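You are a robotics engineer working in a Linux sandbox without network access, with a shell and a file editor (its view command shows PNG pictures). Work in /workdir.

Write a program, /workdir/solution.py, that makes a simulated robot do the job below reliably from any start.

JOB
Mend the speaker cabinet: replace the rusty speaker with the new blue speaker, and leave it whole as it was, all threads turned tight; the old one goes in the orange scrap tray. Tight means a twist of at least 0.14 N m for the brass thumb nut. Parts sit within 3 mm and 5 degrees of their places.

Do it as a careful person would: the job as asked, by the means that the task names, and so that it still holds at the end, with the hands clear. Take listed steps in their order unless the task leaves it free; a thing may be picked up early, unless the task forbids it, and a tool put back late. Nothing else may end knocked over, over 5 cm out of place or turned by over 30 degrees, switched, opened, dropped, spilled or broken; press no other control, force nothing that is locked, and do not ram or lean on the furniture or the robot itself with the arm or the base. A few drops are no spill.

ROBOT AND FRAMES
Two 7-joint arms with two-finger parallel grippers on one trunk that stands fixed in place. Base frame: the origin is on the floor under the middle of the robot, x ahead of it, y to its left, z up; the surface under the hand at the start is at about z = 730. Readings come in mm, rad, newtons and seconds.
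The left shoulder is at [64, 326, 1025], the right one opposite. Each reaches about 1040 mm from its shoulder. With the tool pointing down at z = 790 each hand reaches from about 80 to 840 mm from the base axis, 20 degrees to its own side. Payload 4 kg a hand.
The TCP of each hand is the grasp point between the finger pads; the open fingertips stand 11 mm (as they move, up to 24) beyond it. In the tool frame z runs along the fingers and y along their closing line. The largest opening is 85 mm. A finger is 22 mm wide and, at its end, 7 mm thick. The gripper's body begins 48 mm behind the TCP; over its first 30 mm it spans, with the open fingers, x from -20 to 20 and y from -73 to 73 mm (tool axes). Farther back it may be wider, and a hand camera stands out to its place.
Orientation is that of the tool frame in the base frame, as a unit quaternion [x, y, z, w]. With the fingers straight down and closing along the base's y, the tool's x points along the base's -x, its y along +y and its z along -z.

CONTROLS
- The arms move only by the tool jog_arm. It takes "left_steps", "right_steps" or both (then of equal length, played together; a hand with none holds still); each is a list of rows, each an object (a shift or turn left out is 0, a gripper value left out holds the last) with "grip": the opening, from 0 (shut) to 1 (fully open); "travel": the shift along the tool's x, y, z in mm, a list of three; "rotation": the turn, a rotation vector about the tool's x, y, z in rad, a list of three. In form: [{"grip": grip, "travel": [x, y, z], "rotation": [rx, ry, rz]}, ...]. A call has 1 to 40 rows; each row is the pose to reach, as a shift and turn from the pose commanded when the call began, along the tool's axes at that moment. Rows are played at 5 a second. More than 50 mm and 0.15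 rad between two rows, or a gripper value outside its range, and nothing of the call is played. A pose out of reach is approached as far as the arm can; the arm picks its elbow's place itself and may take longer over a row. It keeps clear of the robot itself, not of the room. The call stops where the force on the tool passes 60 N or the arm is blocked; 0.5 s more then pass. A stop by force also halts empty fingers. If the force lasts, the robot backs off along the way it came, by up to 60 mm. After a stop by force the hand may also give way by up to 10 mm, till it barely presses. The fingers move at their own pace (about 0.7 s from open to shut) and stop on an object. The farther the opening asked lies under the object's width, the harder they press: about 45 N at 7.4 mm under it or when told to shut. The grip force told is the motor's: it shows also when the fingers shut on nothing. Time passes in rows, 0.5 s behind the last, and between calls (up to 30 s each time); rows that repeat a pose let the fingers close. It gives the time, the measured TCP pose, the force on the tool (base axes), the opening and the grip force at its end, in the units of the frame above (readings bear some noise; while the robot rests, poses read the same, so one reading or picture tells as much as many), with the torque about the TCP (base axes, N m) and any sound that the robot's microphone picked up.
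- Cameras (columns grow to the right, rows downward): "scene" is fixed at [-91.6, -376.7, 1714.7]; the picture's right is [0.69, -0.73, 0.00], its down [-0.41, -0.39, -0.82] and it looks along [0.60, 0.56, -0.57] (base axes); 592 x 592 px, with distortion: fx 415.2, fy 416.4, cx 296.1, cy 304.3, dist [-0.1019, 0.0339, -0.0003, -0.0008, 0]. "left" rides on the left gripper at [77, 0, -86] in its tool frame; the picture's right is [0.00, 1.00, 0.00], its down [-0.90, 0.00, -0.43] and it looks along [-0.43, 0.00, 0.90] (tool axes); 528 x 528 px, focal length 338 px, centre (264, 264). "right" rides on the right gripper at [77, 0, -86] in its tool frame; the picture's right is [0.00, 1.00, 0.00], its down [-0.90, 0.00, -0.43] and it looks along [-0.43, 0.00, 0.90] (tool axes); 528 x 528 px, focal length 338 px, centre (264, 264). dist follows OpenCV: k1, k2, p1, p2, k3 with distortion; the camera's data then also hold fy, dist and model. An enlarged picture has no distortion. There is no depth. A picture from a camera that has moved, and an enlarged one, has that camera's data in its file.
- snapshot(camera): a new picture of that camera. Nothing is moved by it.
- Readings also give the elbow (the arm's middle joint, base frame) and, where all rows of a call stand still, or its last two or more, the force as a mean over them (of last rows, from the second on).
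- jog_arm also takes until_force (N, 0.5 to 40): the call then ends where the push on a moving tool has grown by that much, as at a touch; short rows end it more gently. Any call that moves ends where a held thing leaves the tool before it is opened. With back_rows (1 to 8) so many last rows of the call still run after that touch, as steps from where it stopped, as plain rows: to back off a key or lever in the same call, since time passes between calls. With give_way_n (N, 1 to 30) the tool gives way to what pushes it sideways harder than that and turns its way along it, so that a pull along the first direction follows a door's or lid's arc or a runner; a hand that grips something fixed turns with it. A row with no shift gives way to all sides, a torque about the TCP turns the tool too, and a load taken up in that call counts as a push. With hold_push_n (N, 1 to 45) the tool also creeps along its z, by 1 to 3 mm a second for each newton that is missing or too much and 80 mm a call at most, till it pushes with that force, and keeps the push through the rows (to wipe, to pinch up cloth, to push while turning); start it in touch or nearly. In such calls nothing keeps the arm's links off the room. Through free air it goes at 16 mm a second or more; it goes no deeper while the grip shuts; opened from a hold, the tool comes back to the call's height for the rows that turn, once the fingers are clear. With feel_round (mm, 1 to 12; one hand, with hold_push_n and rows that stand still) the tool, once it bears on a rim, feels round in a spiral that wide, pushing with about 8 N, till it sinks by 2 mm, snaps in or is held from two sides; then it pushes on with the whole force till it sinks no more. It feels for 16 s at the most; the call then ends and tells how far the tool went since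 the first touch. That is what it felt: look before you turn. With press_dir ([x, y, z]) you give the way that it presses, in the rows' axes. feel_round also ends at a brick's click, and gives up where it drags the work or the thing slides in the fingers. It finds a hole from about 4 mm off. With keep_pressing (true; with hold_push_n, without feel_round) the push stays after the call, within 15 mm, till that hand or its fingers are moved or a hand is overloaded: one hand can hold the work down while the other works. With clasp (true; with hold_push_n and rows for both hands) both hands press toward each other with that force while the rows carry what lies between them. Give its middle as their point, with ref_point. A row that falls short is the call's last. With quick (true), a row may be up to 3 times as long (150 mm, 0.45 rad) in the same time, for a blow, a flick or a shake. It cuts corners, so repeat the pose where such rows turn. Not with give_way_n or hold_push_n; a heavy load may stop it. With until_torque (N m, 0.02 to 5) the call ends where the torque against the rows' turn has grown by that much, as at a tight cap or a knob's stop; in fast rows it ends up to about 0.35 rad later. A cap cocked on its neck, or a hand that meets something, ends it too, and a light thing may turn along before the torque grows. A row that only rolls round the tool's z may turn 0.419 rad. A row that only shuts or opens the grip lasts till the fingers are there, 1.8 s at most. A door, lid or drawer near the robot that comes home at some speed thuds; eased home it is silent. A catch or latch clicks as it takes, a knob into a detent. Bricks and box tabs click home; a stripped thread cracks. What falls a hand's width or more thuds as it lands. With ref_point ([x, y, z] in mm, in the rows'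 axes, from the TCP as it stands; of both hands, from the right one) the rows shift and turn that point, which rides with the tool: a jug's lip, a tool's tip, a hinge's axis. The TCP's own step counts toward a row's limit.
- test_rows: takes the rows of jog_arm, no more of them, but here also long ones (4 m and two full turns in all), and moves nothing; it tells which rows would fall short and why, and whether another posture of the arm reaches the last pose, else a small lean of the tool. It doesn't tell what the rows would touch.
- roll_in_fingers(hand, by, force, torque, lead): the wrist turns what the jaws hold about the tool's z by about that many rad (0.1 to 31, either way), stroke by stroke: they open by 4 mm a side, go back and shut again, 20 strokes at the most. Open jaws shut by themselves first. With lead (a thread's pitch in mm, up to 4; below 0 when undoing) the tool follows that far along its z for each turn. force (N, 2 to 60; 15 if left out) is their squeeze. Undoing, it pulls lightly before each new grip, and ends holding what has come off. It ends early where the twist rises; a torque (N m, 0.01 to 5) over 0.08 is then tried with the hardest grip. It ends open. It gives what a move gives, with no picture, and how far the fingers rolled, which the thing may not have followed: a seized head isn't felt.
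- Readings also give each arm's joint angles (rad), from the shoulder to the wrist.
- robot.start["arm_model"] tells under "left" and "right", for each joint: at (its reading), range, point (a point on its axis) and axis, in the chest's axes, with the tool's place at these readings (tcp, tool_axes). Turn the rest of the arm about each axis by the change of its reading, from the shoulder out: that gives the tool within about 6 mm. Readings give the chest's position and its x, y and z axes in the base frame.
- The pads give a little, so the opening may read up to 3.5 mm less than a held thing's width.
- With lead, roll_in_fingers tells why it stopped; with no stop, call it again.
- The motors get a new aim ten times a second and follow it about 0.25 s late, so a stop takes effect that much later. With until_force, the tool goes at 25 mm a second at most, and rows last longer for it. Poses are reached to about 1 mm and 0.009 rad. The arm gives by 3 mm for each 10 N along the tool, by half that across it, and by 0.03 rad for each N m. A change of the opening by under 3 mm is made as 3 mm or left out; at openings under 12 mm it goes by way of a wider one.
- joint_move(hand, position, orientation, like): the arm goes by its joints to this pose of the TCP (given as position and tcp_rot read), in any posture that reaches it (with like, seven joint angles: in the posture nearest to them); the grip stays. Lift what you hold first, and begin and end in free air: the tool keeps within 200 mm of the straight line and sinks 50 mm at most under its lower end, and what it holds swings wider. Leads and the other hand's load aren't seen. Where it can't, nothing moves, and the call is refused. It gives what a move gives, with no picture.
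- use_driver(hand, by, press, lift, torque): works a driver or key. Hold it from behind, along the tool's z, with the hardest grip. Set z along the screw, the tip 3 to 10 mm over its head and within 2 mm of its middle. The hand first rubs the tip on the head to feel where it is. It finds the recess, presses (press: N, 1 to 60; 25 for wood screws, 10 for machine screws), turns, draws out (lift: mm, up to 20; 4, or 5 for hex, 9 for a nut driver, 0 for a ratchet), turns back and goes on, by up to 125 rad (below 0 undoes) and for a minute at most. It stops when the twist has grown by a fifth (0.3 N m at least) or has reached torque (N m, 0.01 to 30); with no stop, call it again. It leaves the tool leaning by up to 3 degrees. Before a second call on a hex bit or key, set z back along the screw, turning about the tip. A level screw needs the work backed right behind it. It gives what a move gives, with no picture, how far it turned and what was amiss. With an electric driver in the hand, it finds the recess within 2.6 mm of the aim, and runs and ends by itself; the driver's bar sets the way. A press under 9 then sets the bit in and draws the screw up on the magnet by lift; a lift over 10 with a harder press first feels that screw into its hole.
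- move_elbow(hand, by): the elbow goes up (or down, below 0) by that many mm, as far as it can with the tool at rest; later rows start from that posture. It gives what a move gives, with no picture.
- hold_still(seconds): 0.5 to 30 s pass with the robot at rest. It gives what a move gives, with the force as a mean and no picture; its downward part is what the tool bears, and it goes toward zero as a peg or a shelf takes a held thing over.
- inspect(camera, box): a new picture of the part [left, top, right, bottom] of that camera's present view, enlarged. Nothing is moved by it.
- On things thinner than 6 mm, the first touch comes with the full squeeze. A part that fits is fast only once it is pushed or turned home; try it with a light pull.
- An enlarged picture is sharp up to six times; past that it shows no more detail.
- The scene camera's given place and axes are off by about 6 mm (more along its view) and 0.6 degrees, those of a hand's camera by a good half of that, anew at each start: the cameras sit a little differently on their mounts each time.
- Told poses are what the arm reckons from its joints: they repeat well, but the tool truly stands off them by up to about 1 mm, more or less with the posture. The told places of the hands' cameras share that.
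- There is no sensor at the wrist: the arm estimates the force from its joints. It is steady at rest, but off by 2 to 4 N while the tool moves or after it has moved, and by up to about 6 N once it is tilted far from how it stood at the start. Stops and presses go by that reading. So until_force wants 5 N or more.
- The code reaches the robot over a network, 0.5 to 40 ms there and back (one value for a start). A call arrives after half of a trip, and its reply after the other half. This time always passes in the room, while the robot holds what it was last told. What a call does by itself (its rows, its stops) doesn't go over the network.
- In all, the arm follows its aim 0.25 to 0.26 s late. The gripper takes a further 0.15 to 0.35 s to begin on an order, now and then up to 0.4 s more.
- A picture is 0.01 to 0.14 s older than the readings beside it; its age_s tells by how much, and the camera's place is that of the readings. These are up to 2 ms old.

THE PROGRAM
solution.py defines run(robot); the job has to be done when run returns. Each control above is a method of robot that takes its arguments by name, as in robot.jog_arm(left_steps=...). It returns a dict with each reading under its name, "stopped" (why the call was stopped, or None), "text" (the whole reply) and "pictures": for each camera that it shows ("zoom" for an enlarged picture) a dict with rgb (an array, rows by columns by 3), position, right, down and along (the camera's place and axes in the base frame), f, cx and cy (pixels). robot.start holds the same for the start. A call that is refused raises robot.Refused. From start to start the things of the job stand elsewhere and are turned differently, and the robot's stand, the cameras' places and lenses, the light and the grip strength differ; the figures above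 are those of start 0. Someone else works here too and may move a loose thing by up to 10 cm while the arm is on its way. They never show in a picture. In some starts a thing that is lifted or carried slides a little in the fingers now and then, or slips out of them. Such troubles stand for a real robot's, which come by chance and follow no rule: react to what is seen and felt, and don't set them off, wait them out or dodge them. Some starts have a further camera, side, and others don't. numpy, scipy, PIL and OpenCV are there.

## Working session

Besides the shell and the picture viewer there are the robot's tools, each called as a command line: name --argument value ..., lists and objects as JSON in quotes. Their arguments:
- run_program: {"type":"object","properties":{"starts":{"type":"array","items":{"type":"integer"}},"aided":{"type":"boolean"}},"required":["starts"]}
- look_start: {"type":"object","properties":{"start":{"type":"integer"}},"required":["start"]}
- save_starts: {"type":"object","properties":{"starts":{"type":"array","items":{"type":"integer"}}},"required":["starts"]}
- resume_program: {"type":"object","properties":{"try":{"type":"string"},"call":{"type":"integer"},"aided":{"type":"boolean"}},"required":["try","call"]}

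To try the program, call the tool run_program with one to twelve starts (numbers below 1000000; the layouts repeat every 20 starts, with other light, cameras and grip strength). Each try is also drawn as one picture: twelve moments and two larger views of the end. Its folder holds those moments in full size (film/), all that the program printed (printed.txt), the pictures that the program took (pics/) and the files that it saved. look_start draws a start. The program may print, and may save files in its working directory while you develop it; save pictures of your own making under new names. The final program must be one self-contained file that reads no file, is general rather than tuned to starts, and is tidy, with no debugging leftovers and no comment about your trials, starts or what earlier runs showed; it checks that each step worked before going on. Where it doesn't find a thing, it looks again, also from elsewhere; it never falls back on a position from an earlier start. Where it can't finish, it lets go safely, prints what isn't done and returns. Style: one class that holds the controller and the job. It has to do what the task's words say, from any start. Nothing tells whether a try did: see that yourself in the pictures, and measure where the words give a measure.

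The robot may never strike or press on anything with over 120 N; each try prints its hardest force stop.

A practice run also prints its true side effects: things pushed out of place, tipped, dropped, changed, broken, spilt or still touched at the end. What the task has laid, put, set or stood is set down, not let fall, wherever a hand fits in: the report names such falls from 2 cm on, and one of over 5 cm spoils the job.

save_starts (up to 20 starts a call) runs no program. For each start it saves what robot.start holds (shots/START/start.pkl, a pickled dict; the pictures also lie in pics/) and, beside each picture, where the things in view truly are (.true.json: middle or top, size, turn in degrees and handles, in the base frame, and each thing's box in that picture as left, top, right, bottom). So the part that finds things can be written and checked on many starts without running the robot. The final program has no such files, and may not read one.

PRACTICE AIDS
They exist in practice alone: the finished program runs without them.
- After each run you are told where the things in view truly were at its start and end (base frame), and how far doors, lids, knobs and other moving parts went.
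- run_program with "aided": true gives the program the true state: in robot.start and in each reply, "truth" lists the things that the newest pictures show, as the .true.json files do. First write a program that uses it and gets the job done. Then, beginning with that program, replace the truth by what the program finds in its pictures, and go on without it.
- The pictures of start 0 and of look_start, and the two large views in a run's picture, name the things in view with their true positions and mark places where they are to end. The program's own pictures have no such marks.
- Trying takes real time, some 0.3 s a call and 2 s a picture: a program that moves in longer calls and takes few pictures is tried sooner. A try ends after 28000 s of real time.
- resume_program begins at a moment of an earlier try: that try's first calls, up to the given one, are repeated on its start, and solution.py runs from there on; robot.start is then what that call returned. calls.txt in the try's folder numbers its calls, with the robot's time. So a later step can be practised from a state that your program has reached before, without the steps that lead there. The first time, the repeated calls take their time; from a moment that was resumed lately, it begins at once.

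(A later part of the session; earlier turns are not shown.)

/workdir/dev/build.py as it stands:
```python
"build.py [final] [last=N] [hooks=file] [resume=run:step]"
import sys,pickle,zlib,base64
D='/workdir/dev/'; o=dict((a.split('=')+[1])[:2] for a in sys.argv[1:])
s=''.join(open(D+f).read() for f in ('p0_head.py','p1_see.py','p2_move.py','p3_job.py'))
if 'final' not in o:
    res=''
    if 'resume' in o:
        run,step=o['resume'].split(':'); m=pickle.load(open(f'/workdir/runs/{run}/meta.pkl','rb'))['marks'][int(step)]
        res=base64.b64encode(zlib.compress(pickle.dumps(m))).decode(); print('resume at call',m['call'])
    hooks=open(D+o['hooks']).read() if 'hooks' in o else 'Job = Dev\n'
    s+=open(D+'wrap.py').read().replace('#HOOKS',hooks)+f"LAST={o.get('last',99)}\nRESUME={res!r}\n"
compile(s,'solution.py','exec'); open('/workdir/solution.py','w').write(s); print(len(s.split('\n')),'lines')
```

```bash
cd /workdir/dev; wc -l p*.py wrap.py build.py; cat p0_head.py p1_see.py
```

```text
  188 p0_head.py
  347 p1_see.py
  280 p2_move.py
  348 p3_job.py
   73 wrap.py
   12 build.py
 1248 total
"""Mend the speaker cabinet: swap the rusty speaker for the blue one.

Lengths are in mm and angles in degrees, in the robot's base frame. A pose is a
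pair (point, rotation matrix). Things are found by matching their outlines in
the pictures of the hand cameras. Every step of the job begins with a look and
is repeated until that look shows it done. A setback is a RuntimeError.
"""
from functools import partial
from itertools import product
from types import SimpleNamespace

import cv2
import numpy as np
from numpy.lib.stride_tricks import sliding_window_view
from numpy.linalg import norm
from scipy.spatial.transform import Rotation

UP = np.array([0.0, 0.0, 1.0])
LEVEL = np.eye(3)

# The robot. Each hand is given with the side of the trunk that it is on.
HANDS = {"left": 1, "right": -1}
OPEN = 85
PAD = 16.5                  # from the TCP to where the pads take a nut's head
WRIST = 309.5               # from the TCP back to the wrist
REACH = (330, 720)          # of the wrist from the shoulder, with some to spare
ROLL = 145                  # of the wrist, to either side
CAMERA = np.array([77, 0, -86])
SIGHT = np.array([-0.43, 0, 0.903])

# The cabinet. Its origin is the middle of its floor, where the speaker sits.
TABLE, BOARD, FLANGE, STUD, SEAT, RIM = -28, -16, 4, 16, 16, 59
STUDS = 49.0 * np.array([(-1, 1, 0), (1, -1, 0), (1, 1, 0), (-1, -1, 0)])
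LEAD = 0.8                  # of the thread, for each turn
THREAD = 4.7                # how far a nut runs from its start to its seat
TIGHT = 0.3                 # N m

# Colour weights that fall across an edge, along its outward normal.
LIGHT = np.ones(3) / 3
BLUE = np.array([-1.0, 0.0, 1.0])
ORANGE = np.array([1.0, -0.5, -0.5])

# Which of x, y, z and the turns about them a fit may change; x is the fingers' closing line.
SLIDE, FLAT, UPRIGHT, FREE = (0, 2), (0, 1, 5), (0, 1, 2, 5), (0, 1, 2, 3, 4, 5)


def turn(vector):
    """The rotation matrix of a rotation vector in radians."""
    return Rotation.from_rotvec(vector).as_matrix()


def spin(angle):
    """A turn about the upright axis."""
    return turn(np.radians(angle) * UP)


def facing(azimuth, tilt, sway=0):
    """The tool's axes: fingers down, the camera toward azimuth and the fingertips tilted that way."""
    return Rotation.from_euler("ZYX", [azimuth, -tilt, sway + 180], degrees=True).as_matrix()


def wrap(angle, period=360):
    return (angle + period / 2) % period - period / 2


def yaw_of(rotation):
    return np.degrees(np.arctan2(rotation[1, 0] - rotation[0, 1], rotation[0, 0] + rotation[1, 1]))


def lean_of(rotation):
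    return np.degrees(np.arccos(np.clip(rotation[2, 2], -1, 1)))


def azimuth_of(vector):
    return np.degrees(np.arctan2(vector[1], vector[0]))


def compose(frame, pose):
    """A pose given in a frame, as seen from outside of it."""
    return frame[0] + frame[1] @ pose[0], frame[1] @ pose[1]


def invert(pose):
    return -pose[0] @ pose[1], pose[1].T


def raised(pose, height):
    return pose[0] + height * UP, pose[1]


def lattice(*axes):
    return np.array(list(product(*axes)), float)


def circle(radius, z=0, x=0, y=0, count=40):
    """Points of a level circle, with their outward normals and tangents."""
    angles = np.arange(count) * 2 * np.pi / count
    out = np.c_[np.cos(angles), np.sin(angles), np.zeros(count)]
    return np.stack([out * radius + [x, y, z], out, np.cross(out, UP)], 1)


def rectangle(half_x, half_y, z=0, x=0, y=0, corner=1.5, step=5):
    """The same for the straight sides of a level rectangle."""
    edge = []
    for out, half, length in ((LEVEL[0], half_x, half_y), (LEVEL[1], half_y, half_x)):
        along = np.cross(out, UP)
        places = np.linspace(corner - length, length - corner, max(2, int(2 * length / step)))
        edge += [(side * half * out + s * along + [x, y, z], side * out, along) for s in places for side in (1, -1)]
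    return np.array(edge)


def flanks(eye, radius, heights, x=0, y=0):
    """The same for the two sides of an upright cylinder seen from eye."""
    offset = eye[:2] - [x, y]
    spread = np.degrees(np.arccos(radius / max(norm(offset), radius)))
    outs = [spin(azimuth_of(offset) + side * spread)[:, 0] for side in (1, -1)]
    return np.array([(radius * out + [x, y, z], out, UP) for out in outs for z in heights])


def block(half_x, half_y, top, x=0, y=0, corner=0):
    """A solid that reaches up to a level top."""
    return x, y, half_x, half_y, corner, top


def disc(radius, top, x=0, y=0):
    return block(radius, radius, top, x, y, radius)


def walls(half_x, half_y, top, thickness):
    half = thickness / 2
    return ([block(half, half_y, top, x=side * (half_x - half)) for side in (1, -1)]
            + [block(half_x, half, top, y=side * (half_y - half)) for side in (1, -1)])


class SpeakerSwap:
    """The controller and the job."""

    def __init__(self, robot):
        start = robot.start
        self.robot, self.state, self.sounds = robot, dict(start), ""
        self.hand = self.aim = self.load = None
        self.table, self.passes = 730, 0
        self.mounts = {hand: np.zeros(6) for hand in HANDS}
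        self.offsets = {hand: np.zeros(3) for hand in HANDS}
        self.first_views = {hand: self.view_from(start["pictures"][hand], hand) for hand in HANDS}
        self.shoulders = {hand: np.array(start["arm_model"][hand]["point"][0]) * [1, 1, 0] + start["chest position"]
                          for hand in HANDS}

        self.cabinet = self.thing(
            "the cabinet", self.baffle_outline, radius=90,
            solids=[block(165, 425, BOARD, -35), block(112, 125, 0), block(11, 60, 45, -121),
                    *walls(111, 125, RIM, 11.5), *(disc(2.5, STUD, x, y) for x, y, _ in STUDS),
                    *(block(17, 19, 0, x, y) for x, y in product((108, -108), (120, -120)))])
        self.tray = self.thing(
            "the scrap tray", self.tray_outline, radius=125, level=27, cell=2.5, match=0.4,
            solids=[block(77, 87, 4), *walls(77, 87, 28, 4)],
            colour=lambda r, g, b: (g < 0.68 * r) & (b < 0.6 * g),
            stances=[(0, spin(yaw)) for yaw in range(-90, 90, 4)])
        speaker = partial(
            self.thing, outline=self.speaker_outline, radius=95, level=14, weight=3.5,
            solids=[block(62, 62, FLANGE, corner=14), disc(48, 11), disc(42, 18), disc(35, 24), disc(27.5, 48)],
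            stances=[(0, spin(yaw)) for yaw in range(0, 90, 5)])
        self.rusty = speaker("the rusty speaker", colour=lambda r, g, b: g < 0.8 * r)
        self.blue = speaker("the new speaker", colour=lambda r, g, b: b > 1.4 * r)
        self.panel = self.thing(
            "the back panel", self.panel_outline, radius=125, bottom=-14, weight=2,
            solids=[block(65, 125, 0), block(9, 43, 16)],
            colour=lambda r, g, b: (g < 0.9 * r) & (g < 120),
            stances=[(rise, spin(yaw)) for rise in (14, RIM - TABLE) for yaw in range(-90, 90, 3)])
        self.nuts = [self.thing(
            f"nut {number}", self.nut_outline, radius=20, cell=1, bottom=-12, match=0.45, solids=[disc(12, 12)],
            colour=lambda r, g, b: 0.1 * (r > b) + 0.9 * ((b < 0.4 * g) & (g > 0.58 * r)),
            stances=[(12, LEVEL), (12, facing(0, 0))] + [(10, facing(yaw, 90)) for yaw in range(0, 360, 20)],
            stud=stud, tight=False) for number, stud in enumerate(STUDS, 1)]
        self.things = [self.cabinet, self.tray, self.rusty, self.blue, self.panel, *self.nuts]

    @staticmethod
    def thing(name, outline, solids=(), level=0, cell=2, bottom=0, weight=0, match=0.55, **traits):
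        """The record of a thing.

        Its outline lies within radius, about level above its origin. It is searched for in
        steps of cell, in each of its stances (rise, rotation), and counts as seen where the
        share match of its outline shows. While it is held, grasp is its pose in the tool.
        """
        return SimpleNamespace(name=name, outline=outline, solids=np.array(solids, float), level=level, cell=cell,
                               bottom=bottom, weight=weight, match=match, pose=None, grasp=None, taken_at=None,
                               doubted=False, **traits)

    # ------------------------------------------------------------ outlines
    # Each gives a list of (edge, colour) in the thing's own frame, as seen from
    # eye. With colour None any change of colour counts as the edge.

    SLOTS = np.vstack([rectangle(2.5, 25, 0, x, y) for x in (-50, -39, -28, 28, 39, 50) for y in (-70, 70)])
    SPOKES = np.array([[[32 + 13 * f, 8.1 * side, 22.2 - 10 * f], [0, side, 0], [13, 0, -10]] @ spin(angle).T
                       for angle in range(0, 360, 45) for side in (1, -1) for f in np.linspace(0, 1, 4)])
    HOLES = np.vstack([circle(3.2, FLANGE, x, y, 12) for x, y, _ in STUDS])
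    SQUARE = rectangle(62, 62, FLANGE, corner=16)
    BRIM = rectangle(77.5, 87.5, 27, corner=16)
    RING = circle(1, count=32)

    def panel_outline(self, eye):
        """The vent slots; the origin is the middle of the plate's top."""
        return [(self.SLOTS, BLUE)]

    def tray_outline(self, eye):
        """The rim; the origin is under the middle of the floor."""
        return [(self.BRIM, ORANGE)]

    def speaker_outline(self, eye):
        """Flange, holes, spokes and label; the origin is under the flange."""
        def faces(edge):
            return ((eye - edge[:, 0]) * edge[:, 1]).sum(1) > 0

        def unhidden(edge):
            points = edge[:, 0]
            clear = np.ones(len(edge), bool)
            for z, radius in ((20, 42), (32, 29), (48, 29)):
                crossing = points + (eye - points) * ((z - points[:, 2:]) / (eye[2] - points[:, 2:]))
                clear &= (points[:, 2] > z - 9) | (norm(crossing[:, :2], axis=1) > radius)
            return edge[clear]

        flange = self.SQUARE.copy()
        flange[faces(flange), 0, 2] = 0
        return [(unhidden(np.vstack([flange, self.HOLES[faces(self.HOLES)]])), None),
                (np.vstack([unhidden(self.SPOKES), circle(21.15, 48)]), LIGHT)]

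    def stud_edge(self, eye, x=0, y=0):
        tip = circle(2, STUD, x, y, 24)
        behind = tip[:, 1, :2] @ (eye[:2] - [x, y]) < -0.3 * norm(eye[:2] - [x, y])
        return np.vstack([flanks(eye, 2.5, np.linspace(6, 14, 6), x, y), tip[behind]])

    def stud_outline(self, eye):
        """One stud in front of the blue flange; the origin is its foot."""
        return [(self.stud_edge(eye), -BLUE)]

    def baffle_outline(self, eye):
        """The bare opening and its studs; the origin is the opening's middle."""
        return [(circle(51.8), -LIGHT), (np.vstack([self.stud_edge(eye, x, y) for x, y, _ in STUDS]), BLUE)]

    def nut_outline(self, eye):
        """Contour and bore; the origin is the nut's middle, z points to its head."""
        parts, facing, aside = [], self.RING[:, 1] @ eye > 10, norm(eye[:2])
        for radius, z, cap in ((9.45, 12, 1), (9.9, 1, -1), (6.2, -11.9, -1)):
            rim = self.RING[facing != (cap * (eye[2] - z) > 0)]
            rim[:, 0] = radius * rim[:, 0] + z * UP
            rim[:, 1] += cap * UP
            parts.append(rim)
        if aside > 40:
            parts += [flanks(eye, 10, np.linspace(2, 10, 5)), flanks(eye, 6.2, np.linspace(-10.5, -1.5, 5))]
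        edge = np.vstack(parts)
        sight = eye - edge[:, 0]
        line = edge[:, :1] + np.arange(-24, 25, 1.5)[:, None] * (sight / norm(sight, axis=1)[:, None])[:, None]
        inside = (norm(line[..., :2], axis=2) < np.where(line[..., 2] > 1.2, 9.2, 5.5)) & (abs(line[..., 2]) < 11.7)
        outline = [(edge[~inside.any(1)], None)]
        if abs(eye[2]) > 0.3 * aside:
            outline.append((circle(2.77, np.copysign(12, eye[2]), count=20), -LIGHT))
        return outline

    def fixings_outline(self, eye):
        """All four nuts in their seats; the origin is the cabinet's."""
        return [(edge + [seat, 0 * UP, 0 * UP], colour)
                for seat in STUDS + SEAT * UP for edge, colour in self.nut_outline(eye - seat)]

    # -------------------------------------------------------------- seeing

    def view_from(self, picture, hand):
        tcp, tool = self.pose(hand)
        axes = Rotation.from_matrix(np.c_[picture["right"], picture["down"], picture["along"]]).as_matrix()
        return SimpleNamespace(hand=hand, rgb=cv2.GaussianBlur(np.float32(picture["rgb"]), (0, 0), 0.7),
                               focal=picture["f"], centre=np.array([picture["cx"], picture["cy"]]) - 0.5,
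                               eye=picture["position"] + self.offsets[hand], axes=axes, tcp=tcp, tool=tool,
                               width=self.width(hand))

    def picture(self, point, radius):
        """An enlarged view of what lies within radius of a point, taken at rest."""
        self.call("hold_still", seconds=0.5)
        first = self.first_views[self.hand]
        point = compose(compose((first.tcp, first.tool), invert(self.pose())), (point, LEVEL))[0]
        size = len(first.rgb)
        half = int(np.clip(first.focal * radius / norm(point - first.eye), size / 12, size / 2))
        column, row = (int(value) for value in np.clip(self.project(first, point), half, size - half))
        reply = self.call("inspect", camera=self.hand, box=[column - half, row - half, column + half, row + half])
        return self.view_from(reply["pictures"]["zoom"], self.hand)

    def camera(self, view, mount=None):
        """Place and axes of the camera of a view, corrected for how it sits on its mount."""
        mount = self.mounts[view.hand] if mount is None else mount
        return view.eye + view.axes @ mount[:3], view.axes @ turn(mount[3:])

    def project(self, view, points, mount=None):
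        eye, axes = self.camera(view, mount)
        local = (points - eye) @ axes
        return view.centre + view.focal * local[..., :2] / np.maximum(local[..., 2:], 1)

    def visible(self, view, points):
        """Which points lie inside the picture and are not behind the fingers."""
        pixels = self.project(view, points)
        seen = ((pixels > 3) & (pixels < len(view.rgb) - 4)).all(-1)
        eye = (self.camera(view)[0] - view.tcp) @ view.tool
        sight = (points - view.tcp) @ view.tool - eye
        tip = self.fingertip(view.width)
        for x in (13, 4, -4, -13):
            share = (x - eye[0]) / np.minimum(sight[..., 0], -1e-6)
            y = abs(eye[1] + share * sight[..., 1]) - view.width / 2
            z = eye[2] + share * sight[..., 2]
            seen &= (share > 1.05) | (z > tip + 4) | ((y < -2.5) & (z > -42)) | (y > 15 + 0.8 * (tip - z))
        return seen

    @staticmethod
    def fingertip(width):
        """How far the fingertips stand beyond the TCP at an opening."""
        return 24 - 13 * (width / OPEN) ** 2.5

    @staticmethod
    def sample(image, pixels):
        pixels = pixels.astype(np.float32)
        return cv2.remap(image, pixels[..., 0], pixels[..., 1], cv2.INTER_LINEAR, borderMode=cv2.BORDER_REPLICATE)

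    def trace(self, view, edge, colour, span):
        """Look across an edge, span to either side, for where the picture shows it.

        Returns the pixels, the edge's normals in mm per pixel and where an edge was found.
        """
        pixels = self.project(view, edge[:, 0])
        out, along = (self.project(view, edge[:, 0] + 0.05 * edge[:, k]) - pixels for k in (1, 2))
        along /= norm(along, axis=1)[:, None] + 1e-12
        across = along[:, ::-1] * [1, -1]
        across *= np.sign((across * out).sum(1))[:, None]
        scale = (edge[:, 0] - view.eye) @ view.axes[:, 2] / view.focal
        reach = max(2.5, span / np.median(scale))
        step = max(0.5, reach / 24)
        offsets = np.arange(-np.ceil(reach / step) - 2, np.ceil(reach / step) + 3) * step
        line = pixels[:, None] + offsets[:, None] * across[:, None]
        rgb = sum(self.sample(view.rgb, line + k * along[:, None]) for k in (-1, 0, 1)) / 3
        change = rgb[:, :-4] + rgb[:, 1:-3] - rgb[:, 3:-1] - rgb[:, 4:]
        fall = norm(change, axis=2) if colour is None else change @ colour
        offsets = offsets[2:-2]
        best = np.clip(np.argmax(fall * (1 - 0.4 * (offsets / reach) ** 2), 1), 1, len(offsets) - 2)
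        before, peak, after = (fall[np.arange(len(fall)), best + k] for k in (-1, 0, 1))
        shift = offsets[best] + step * np.clip((before - after) / np.minimum(2 * (before + after) - 4 * peak, -1e-6), -1, 1)
        return pixels + shift[:, None] * across, across * scale[:, None], (peak >= np.maximum(before, after)) & (peak > 5)

    def fit(self, views, outline, pose, free, spans=(2.5, 1.5, 1, 0.7), calibrate=False):
        """Refine a pose until the outline lies on the edges in the views.

        Returns the pose and the share of the outline that matches. With calibrate,
        the camera's seat on its mount is refined along with it.
        """
        (point, rotation), hand, axes = pose, self.hand, spin(azimuth_of(views[0].tool[:, 1]))
        free = list(free) + list(range(6, 12)) * calibrate
        nudge = np.repeat([1e-2, 1e-4] * 2, 3)
        prior = np.diag(np.repeat([0.1, 10, 0.3, 100], 3)[free] ** 2)
        for span in spans:
            found, shown, whole = [], 0, 0
            for view in views:
                for edge, colour in outline((self.camera(view)[0] - point) @ rotation):
                    placed = edge @ rotation.T
                    placed[:, 0] += point
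                    seen = self.visible(view, placed[:, 0])
                    shown, whole = shown + seen.sum(), whole + len(edge)
                    if seen.any():
                        pixels, normals, good = self.trace(view, placed[seen], colour, span)
                        found.append((view, placed[seen][good, 0] - point, pixels[good], normals[good]))
            if shown < 0.2 * whole or not shown:
                return pose, 0.0

            def misfit(x):
                moved, turned, mount = point + axes @ x[:3], turn(axes @ x[3:6]), self.mounts[hand] + x[6:]
                return np.concatenate([((self.project(v, moved + arms @ turned.T, mount) - at) * n).sum(1)
                                       for v, arms, at, n in found])

            x = np.zeros(12)
            errors = misfit(x)
            slopes = np.stack([(misfit(np.diag(nudge)[k]) - errors) / nudge[k] for k in free], 1)
            for width in (0.5, 0.5, 0.35, 0.25, 0.25, 0.25):
                weighted = slopes.T / (1 + (errors / (span * width)) ** 2) ** 2
                x[free] -= np.linalg.solve(weighted @ slopes + prior, weighted @ errors + prior @ x[free])
                errors = misfit(x)
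            point, rotation = point + axes @ x[:3], turn(axes @ x[3:6]) @ rotation
            self.mounts[hand] = self.mounts[hand] + x[6:]
        return (point, rotation), (abs(errors) < 0.7 * span).sum() / shown

    def search(self, view, thing, around, reach):
        """Poses within reach of a point at which the view shows a thing's outline, best first.

        The view is mapped onto a level plane. Tile by tile, the outline of each way that
        the thing may stand is slid over the directions of the edges in that map.
        """
        eye, cell, level = self.camera(view)[0], thing.cell, around[2] + thing.level
        slack = min(15, int(np.ceil(reach / cell)))
        tile = 2 * slack + 1
        rings = int(np.ceil((reach / cell - slack) / tile - 1e-6))
        half = rings * tile + slack + int(thing.radius / cell)
        grid = around * [1, 1, 0] + level * UP + np.moveaxis(np.mgrid[-half:half + 1, -half:half + 1, :1] * cell, 0, -1)[:, :, 0]
        blur = max(0.3, 0.45 * cell * view.focal / norm(around - eye))
        flat = self.sample(cv2.GaussianBlur(view.rgb, (0, 0), blur), self.project(view, grid))
        seen = self.visible(view, grid)
        dx, dy = (cv2.Sobel(np.sqrt(flat + 8), -1, k, 1 - k, scale=1 / 8) for k in (0, 1))
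        field = ((dx + 1j * dy) ** 2).sum(2) / ((dx * dx + dy * dy).sum(2) + 0.04) * seen
        field = cv2.GaussianBlur(np.dstack([field.real, field.imag]), (0, 0), 0.7) @ np.array([1, 1j])
        windows = sliding_window_view(field.astype(np.complex64), (tile, tile))
        colour = cv2.blur(np.float32(thing.colour(*np.moveaxis(flat + 4, -1, 0)) * seen),
                          (int(0.7 * thing.radius / cell),) * 2)

        def onto_map(points, z):
            return eye + (points - eye) * ((z - eye[2]) / np.minimum(points[..., 2:] - eye[2], -1))

        matches = []
        for i, j in product(half + tile * np.arange(-rings, rings + 1), repeat=2):
            bonus = 0.2 * colour[i - slack:i + slack + 1, j - slack:j + slack + 1]
            if bonus.max() < 0.01:
                continue
            support = self.support(thing, grid[i, j])
            for rise, rotation in thing.stances:
                height = support + rise + thing.level
                point = onto_map(grid[i, j], height) - thing.level * UP
                edge = np.vstack([e for e, _ in thing.outline((eye - point) @ rotation)]) @ rotation.T
                places = onto_map(point + edge[:, 0], level)
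                along = (onto_map(point + edge[:, 0] + 0.05 * edge[:, 2], level) - places)[:, :2] @ [1, 1j]
                cells = np.clip(np.rint((places - grid[slack, slack])[:, :2] / cell).astype(int), 0, len(windows) - 1)
                normals = -np.conj(along / (abs(along) + 1e-12)).astype(np.complex64) ** 2
                score = np.tensordot(normals, windows[cells[:, 0], cells[:, 1]], 1).real / len(edge) + bonus
                a, b = np.unravel_index(score.argmax(), score.shape)
                point = onto_map(grid[i + a - slack, j + b - slack], height) - thing.level * UP
                matches.append((score[a, b], (point, rotation)))
        return sorted(matches, key=lambda match: -match[0])

    # ------------------------------------------------------------- finding

    def views(self, point, radius, sights):
        """Views of a place, one for each (distance, least tilt), from free sides that lie far apart."""
        target, eyes = point.copy(), []
        target[2] = max(point[2], self.ground(point, self.obstacles()))
        self.grip(OPEN)
        for distance, least in sights:
            present, options = self.coordinates(self.aim)[3], []
            for azimuth, tilt in product(self.bearing(point) + np.arange(-140, 141, 20), range(least, 50, 10)):
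                tool = facing(azimuth, tilt)
                eye = target - distance * tool @ SIGHT
                apart = min((norm(eye - other) for other in eyes), default=0)
                options.append((1.5 * tilt + 0.1 * abs(azimuth - present) - apart, eye, (eye - tool @ CAMERA, tool)))
            for _, eye, pose in sorted(options, key=lambda option: option[0]):
                line = np.linspace(target, eye, 50)[2:]
                if self.fits(raised(pose, -12), OPEN, 10) and (line[:, 2] > self.ground(line, self.obstacles(), 6)).all():
                    eyes.append(eye)
                    self.travel(pose)
                    yield self.picture(point, radius)
                    break

    def sightings(self, thing, around, sights):
        """Close views of a place, each with the poses of a thing that match it best."""
        views = self.views(around + thing.level * UP, thing.radius + 15, sights)
        found = [(view, self.search(view, thing, around, 15 * thing.cell)[:2]) for view in views]
        return [(view, [pose for _, pose in matches]) for view, matches in found if matches]

    def calibrate(self, thing, around):
        """Learn how the camera sits on its mount from all sides of a thing; tells whether it is there.

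        If the other hand has measured the thing, this one's readings are shifted to agree with it.
        """
        self.mounts[self.hand] = np.zeros(6)
        found = self.sightings(thing, around, ((250, 25), (200, 0), (190, 0), (160, 0), (190, 0), (220, 0), (180, 25)))
        if len(found) < 4:
            return False
        views = [view for view, _ in found]
        points = [self.fit([view], thing.outline, poses[0], UPRIGHT)[0][0] for view, poses in found]
        pose = thing.pose or (np.mean(points, 0), found[0][1][0][1])
        self.mounts[self.hand][:3] = np.median([(pose[0] - point) @ view.axes for view, point in zip(views, points)], 0)
        pose, share = self.fit(views, thing.outline, pose, (0, 1, 2) if thing.pose else UPRIGHT, (4, 3, 2, 1, 1), True)
        if share > thing.match:
            thing.pose = thing.pose or pose
            self.offsets[self.hand] += thing.pose[0] - pose[0]
            self.aim = self.pose()
        else:
            self.mounts[self.hand] = np.zeros(6)
        return share > thing.match

    def measure(self, thing, around):
        """Look closely at a place from two sides; tells whether a thing is there, and notes its pose."""
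        found = self.sightings(thing, around, [(155 + thing.radius / 2, 0)] * 2)
        if len(found) < 2:
            return False
        weight, moment = 0.02 * LEVEL, 0.02 * around
        for view, poses in found:
            ray = poses[0][0] - self.camera(view)[0]
            across = LEVEL - np.outer(ray, ray) / (ray @ ray)
            weight, moment = weight + across, moment + across @ poses[0][0]
        crossing = np.linalg.solve(weight, moment)
        views = [view for view, _ in found]
        fits = [self.fit(views, thing.outline, (point, rotation), FREE, (3, 2, 1.2, 0.8))
                for _, poses in found for own, rotation in poses for point in (own, crossing)]
        pose, share = max(fits, key=lambda fit: fit[1])
        seen = share > thing.match and all(norm(pose[0] - other.pose[0]) > 12 for other in self.nuts
                                           if other.pose and other is not thing)
        if seen:
            thing.pose = pose
        return seen

    def refine(self, thing, free=FLAT, spans=(3, 2, 1.2, 0.8)):
        """Correct a thing's pose from where the hand is; tells whether it shows there."""
        view = self.picture(thing.pose[0] + thing.level * UP, thing.radius + 8)
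        pose, share = self.fit([view], thing.outline, thing.pose, free, spans)
        if share > thing.match:
            thing.pose = pose
        return share > thing.match

    def locate(self, thing, hint=None, confirm=None):
        """Find a thing: where it was last, then ever farther round that place or the hint."""
        confirm = confirm or self.measure
        if thing.pose:
            hint = thing.pose[0]
            if confirm(thing, hint):
                return
        middle = self.cabinet.pose[0] if self.cabinet.pose else hint
        areas = sorted(middle + lattice((0, -200, 200), range(-400, 401, 200), [0]), key=lambda area: norm(area - hint))
        for area in [hint, *areas]:
            tried = [nut.pose[0] for nut in self.nuts if nut.pose and nut is not thing]
            for view in self.views(area, 400, ((210 + thing.radius, 25), (210 + thing.radius, 5))):
                chances = 2
                for score, (point, _) in self.search(view, thing, area, 135):
                    if score > 0.48 and chances and all(norm((point - other)[:2]) > 16 for other in tried):
                        if confirm(thing, point):
                            return
                        tried.append(point)
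                        chances -= 1
        raise LookupError(f"{thing.name} is nowhere to be seen")

    def register(self, outline):
        """Measure where the cabinet stands by an outline inside it; tells whether that shows."""
        views = list(self.views(self.cabinet.pose[0], self.cabinet.radius, [(200, 0)] * 2))
        pose, share = self.fit(views, outline, self.cabinet.pose, FLAT, (3, 2, 1.2, 0.8))
        if share > 0.45:
            self.cabinet.pose = pose
        return share > 0.45
```

```bash
cd /workdir/dev; cat p2_move.py
```

```text
    # ---------------------------------------------------------------- room

    def obstacles(self, without=None):
        return [thing for thing in self.things if thing.pose and thing is not without and thing is not self.load]

    def ground(self, points, things, margin=0):
        """The height of the table, or of the things that come within a margin of each point."""
        heights = np.full(points.shape[:-1], float(self.table))
        for thing in things:
            point, rotation = thing.pose
            local = (points[..., None, :2] - point[:2]) @ spin(yaw_of(rotation))[:2, :2]
            places, halves, corners, tops = np.split(thing.solids, (2, 4, 5), 1)
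            gaps = norm(np.maximum(abs(local - places) - halves + corners, 0), axis=-1) - corners[:, 0]
            heights = np.maximum(heights, np.where(gaps <= margin, point[2] + tops[:, 0], 0).max(-1))
        return heights

    def support(self, thing, point):
        """The height on which a thing would come to rest near a point."""
        below = [other for other in self.things[:self.things.index(thing)] if other.pose]
        return np.sort(self.ground(point + lattice((-12, 0, 12), (-12, 0, 12), [0]), below))[3]

    def hull(self, width):
        """Points all over the fingers, the gripper and its camera, in the tool frame."""
        tip, parts = self.fingertip(width), [lattice(np.linspace(55, 105, 5), (-25, -12, 0, 12, 25), (-72, -105))]
        for back, half, thick in ((0, 11, 8), (9, 11, 8), (18, 11, 10), (30, 12, 18), (42, 14, 27), (54, 20, 35)):
            across = width / 2 + np.linspace(0, thick, 4)
            parts.append(lattice(np.linspace(-half, half, 5), np.r_[across, -across], [tip - back]))
        for z, half_x, half_y in ((-48, 20, 73), (-78, 38, 73), (-130, 46, 46), (-190, 46, 46), (-250, 46, 46)):
            parts.append(lattice(np.linspace(-half_x, half_x, 5), np.linspace(-half_y, half_y, 11), [z]))
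        return np.vstack(parts)

    def bearing(self, point):
        return azimuth_of(point - self.shoulders[self.hand])

    def stretch(self, pose):
        return norm(pose[0] - WRIST * pose[1][:, 2] - self.shoulders[self.hand])

    def reaches(self, pose):
        azimuth, tilt = self.coordinates(pose)[3:5]
        roll = abs(azimuth - self.bearing(pose[0]))
        return REACH[0] < self.stretch(pose) < REACH[1] and roll < ROLL + 3 and (tilt < 50 or roll > 40)

    def fits(self, pose, width, margin, without=None):
        """Whether the arm reaches a pose, with the hand clear of all things and of the leaflet behind them."""
        if not self.reaches(pose):
            return False
        points = pose[0] + self.hull(width) @ pose[1].T
        if self.cabinet.pose:
            x, y, z = self.in_cabinet(points).T
            if ((abs(y) < 200) & (x > 160 + 0.3 * z)).any():
                return False
        return (points[:, 2] > self.ground(points, self.obstacles(without), margin) + 1.5).all()

    def in_cabinet(self, points):
        """Points in the cabinet's frame."""
        return (points - self.cabinet.pose[0]) @ self.cabinet.pose[1]

    def at_cabinet(self, *point):
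        """The pose at a point of the cabinet's frame."""
        return compose(self.cabinet.pose, (np.array(point, float), LEVEL))

    # -------------------------------------------------------------- moving

    def call(self, control, **arguments):
        reply = getattr(self.robot, control)(**arguments)
        self.state.update(reply)
        self.sounds += str(reply.get("heard", ""))
        return reply

    def pose(self, hand=None):
        hand = hand or self.hand
        point = self.state[f"{hand}_position"] + self.offsets[hand]
        return point, Rotation.from_quat(self.state[f"{hand}_tcp_rot"]).as_matrix()

    def width(self, hand=None):
        return self.state[f"{hand or self.hand}_grip_width"]

    def burden(self):
        """The downward force on the tool."""
        return -self.state[f"{self.hand}_ft_force"][2]

    def coordinates(self, pose):
        """A pose as six numbers that run evenly along a move: the place of the pads and the angles of facing."""
        point, tool = pose
        azimuth, pitch, roll = Rotation.from_matrix(tool).as_euler("ZYX", degrees=True)
        bearing = self.bearing(point)
        return np.r_[point + PAD * tool[:, 2], bearing + wrap(azimuth - bearing), -pitch, wrap(roll - 180)]

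    def pose_at(self, coordinates):
        """The pose for six such numbers, drawn back as far as it is out of reach."""
        tool = facing(*coordinates[3:])
        point = coordinates[:3] - PAD * tool[:, 2]
        excess = max(0, self.stretch((point, tool)) - REACH[1] - 8)
        return point - excess * spin(self.bearing(point))[:, 0], tool

    def play(self, rows, goal, **options):
        """Play rows that lead to a goal; returns why they were stopped, if they were."""
        reply = self.call("jog_arm", **{f"{self.hand}_steps": rows}, **options)
        stopped = reply["stopped"] or ("fell short" if "out of reach" in reply["text"] else None)
        self.aim = self.pose() if stopped else goal
        if self.load and self.width() < 8:
            thing, self.load = self.load, None
            point = compose(self.pose(), thing.grasp)[0]
            thing.pose = np.r_[point[:2], self.support(thing, point) + thing.stances[0][0]], LEVEL
            raise RuntimeError(f"{thing.name} slipped out of the fingers")
        return stopped

    def move(self, goal, stride=40, until_force=None):
        """Take the tool straight to a goal; tells whether it got there without the touch that until_force asks for."""
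        options = {"until_force": until_force} if until_force else {}
        for _ in range(8):
            origin, start = invert(self.aim), self.coordinates(self.aim)
            way = self.coordinates(goal) - start
            rolling = norm(np.r_[way[:2], way[4:], start[4:]]) < 1e-4
            count = 1 + int(max(norm(way[:3]) / stride, norm(way[3:]) / (23 if rolling else 7.5)))
            played, rows = min(count, 40 if rolling or norm(way[3:]) < 150 else 20), []
            for share in np.arange(1, played + 1) / count:
                pose = self.pose_at(start + share * way)
                shift, rotation = compose(origin, pose)
                vector = -np.radians(share * way[3]) * UP if rolling else Rotation.from_matrix(rotation).as_rotvec()
                rows.append({"travel": shift.tolist(), "rotation": vector.tolist()})
            stopped = self.play(rows, pose, **options)
            if not stopped and played == count:
                return True
            if stopped and "left the tool" not in stopped:
                if until_force:
                    return False
                break
        raise RuntimeError("the arm was stopped on its way")

    def trim(self):
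        """In free air, let the next move make up for half of what the tool is off its aim."""
        self.aim = self.pose_at((self.coordinates(self.aim) + self.coordinates(self.pose())) / 2)

    def travel(self, goal):
        """Go to a goal, just high enough over everything on the way."""
        hull = self.hull(self.width())
        if self.load:
            _, _, half_x, half_y, _, top = self.load.solids[0]
            body = lattice(np.linspace(-half_x, half_x, 7), np.linspace(-half_y, half_y, 7), (self.load.bottom, top))
            hull = np.vstack([hull, self.load.grasp[0] + body @ self.load.grasp[1].T])
        start, end = self.coordinates(self.aim), self.coordinates(goal)
        level = 0
        for coordinates in np.linspace(start, end, 3 + int(norm(end - start) / 15)):
            point, tool = self.pose_at(coordinates)
            points = point + hull @ tool.T
            level = max(level, coordinates[2] + 9 + (self.ground(points, self.obstacles(), 9) - points[:, 2]).max())
        if level > start[2] + 1:
            self.move(raised(self.aim, level - start[2]))
        self.trim()
        if level > end[2] + 1:
            self.move(raised(goal, level - end[2]))
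            self.trim()
        self.move(goal)

    def grip(self, width):
        if abs(self.width() - width) > 2 or width < OPEN:
            self.play([{"grip": min(width / OPEN, 1)}], self.aim)

    def withdraw(self, point):
        """Swing the arm in its plain posture to a point on its own side, given for the left one."""
        point = np.array(point) * [1, HANDS[self.hand], 1]
        orientation = Rotation.from_matrix(facing(self.bearing(point), 0)).as_quat()
        self.call("joint_move", hand=self.hand, position=point.tolist(), orientation=orientation.tolist(),
                  like=[0, 0.3, 0, 1.2, 0, 1.6, 0])
        self.aim = self.pose()

    def retreat(self):
        """Take the hand up and back from the work."""
        point = np.array([520, 220 * HANDS[self.hand], 1000])
        self.travel((point, facing(self.bearing(point), 0)))

    def use(self, hand):
        """Make a hand the working one, with the other out of its way."""
        if hand != self.hand:
            if self.hand:
                self.retreat()
            self.hand = next(other for other in HANDS if other != hand)
            self.withdraw((330, 540, 1080))
            self.hand = hand
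            self.withdraw((520, 220, 1040))

    # ------------------------------------------------------------ handling

    def descend(self, goal):
        """Bring the open fingers down round a thing."""
        self.trim()
        if not any(self.move(goal, stride=7, until_force=8) for _ in range(2)):
            raise RuntimeError("the fingers met something on their way down")

    def take(self, thing, hold, opening):
        """Pick a thing up with the tool at the pose hold."""
        self.grip(opening)
        self.travel(raised(hold, 35))
        hold = compose(invert(thing.pose), hold)
        thing.doubted = not self.refine(thing) and not thing.doubted
        if thing.doubted:
            raise RuntimeError(f"{thing.name} is no longer where it was")
        self.descend(compose(thing.pose, hold))
        self.lift(thing)

    def lift(self, thing):
        """Shut the fingers on a thing and draw it out of its place, if nothing else comes along.

        A panel that has held on against a slow pull is given a short tug.
        """
        bare, start = self.burden(), self.aim
        self.grip(0)
        if self.width() < 8:
            raise RuntimeError(f"the fingers missed {thing.name}")
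        point, rotation = compose(invert(self.pose()), thing.pose)
        self.load, thing.grasp, thing.taken_at = thing, (point * [1, 0, 1], rotation), start
        self.move(raised(start, 18), stride=20 if thing is self.panel and self.passes else 2.5)
        if self.burden() - bare > thing.weight + 7:
            self.move(start, stride=2.5)
            self.release(0)
            raise RuntimeError(f"{thing.name} sticks")

    def tool_for(self, place):
        """The pose of the tool that has the load at a place."""
        return compose(place, invert(self.load.grasp))

    def check_load(self):
        """Measure how the load sits in the fingers. A light one may slide down in them, but does not swing."""
        thing = self.load
        thing.pose = compose(self.pose(), thing.grasp)
        if not self.refine(thing, FREE if thing.weight else SLIDE, (5, 3.5, 2.5, 1.5, 1, 0.7)):
            raise RuntimeError(f"{thing.name} has shifted in the fingers")
        thing.grasp = compose(invert(self.pose()), thing.pose)

    def lower(self, goal):
        """Go down until something is touched; returns by how much the tool stopped short of the goal."""
        for _ in range(2):
            self.move(raised(goal, -6), stride=2, until_force=5)
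            short = self.pose()[0][2] - goal[0][2]
            if short < 2:
                break
        return short

    def press(self, force, **options):
        """Push straight down with a force for a moment."""
        self.play([{}] * 6, self.aim, hold_push_n=force, press_dir=(-UP @ self.aim[1]).tolist(), **options)
        self.aim = self.pose()

    def insert(self, place, depth):
        """Bring the load, which hovers over its place, down into it from depth above."""
        for _ in range(3):
            self.check_load()
            goal = self.tool_for(place)
            self.trim()
            self.move(raised(goal, depth + 4), stride=12)
            if self.lower(goal) > 2.5:
                self.press(8, feel_round=3)
            if self.pose()[0][2] < goal[0][2] + 2.5:
                return
            self.move(raised(self.aim, depth + 10), stride=5)
        raise RuntimeError(f"{self.load.name} does not go into its place")

    def release(self, rise=35):
        thing, self.load = self.load, None
        thing.pose = compose(self.pose(), thing.grasp)
        self.grip(self.width() + 12)
        if rise:
            self.move(raised(self.aim, rise))

    def put_down(self, goal):
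        """Set the load down with the tool at about a goal, and let go of it."""
        self.travel(raised(goal, 14))
        self.lower(goal)
        self.release()

    def recover(self):
        """Put back what the hand holds, and go clear of the work."""
        if self.load:
            self.put_down(self.load.taken_at)
        self.grip(self.width() + 12)
        self.move(raised(self.aim, 40))
        self.retreat()
        self.withdraw((520, 220, 1040))
```

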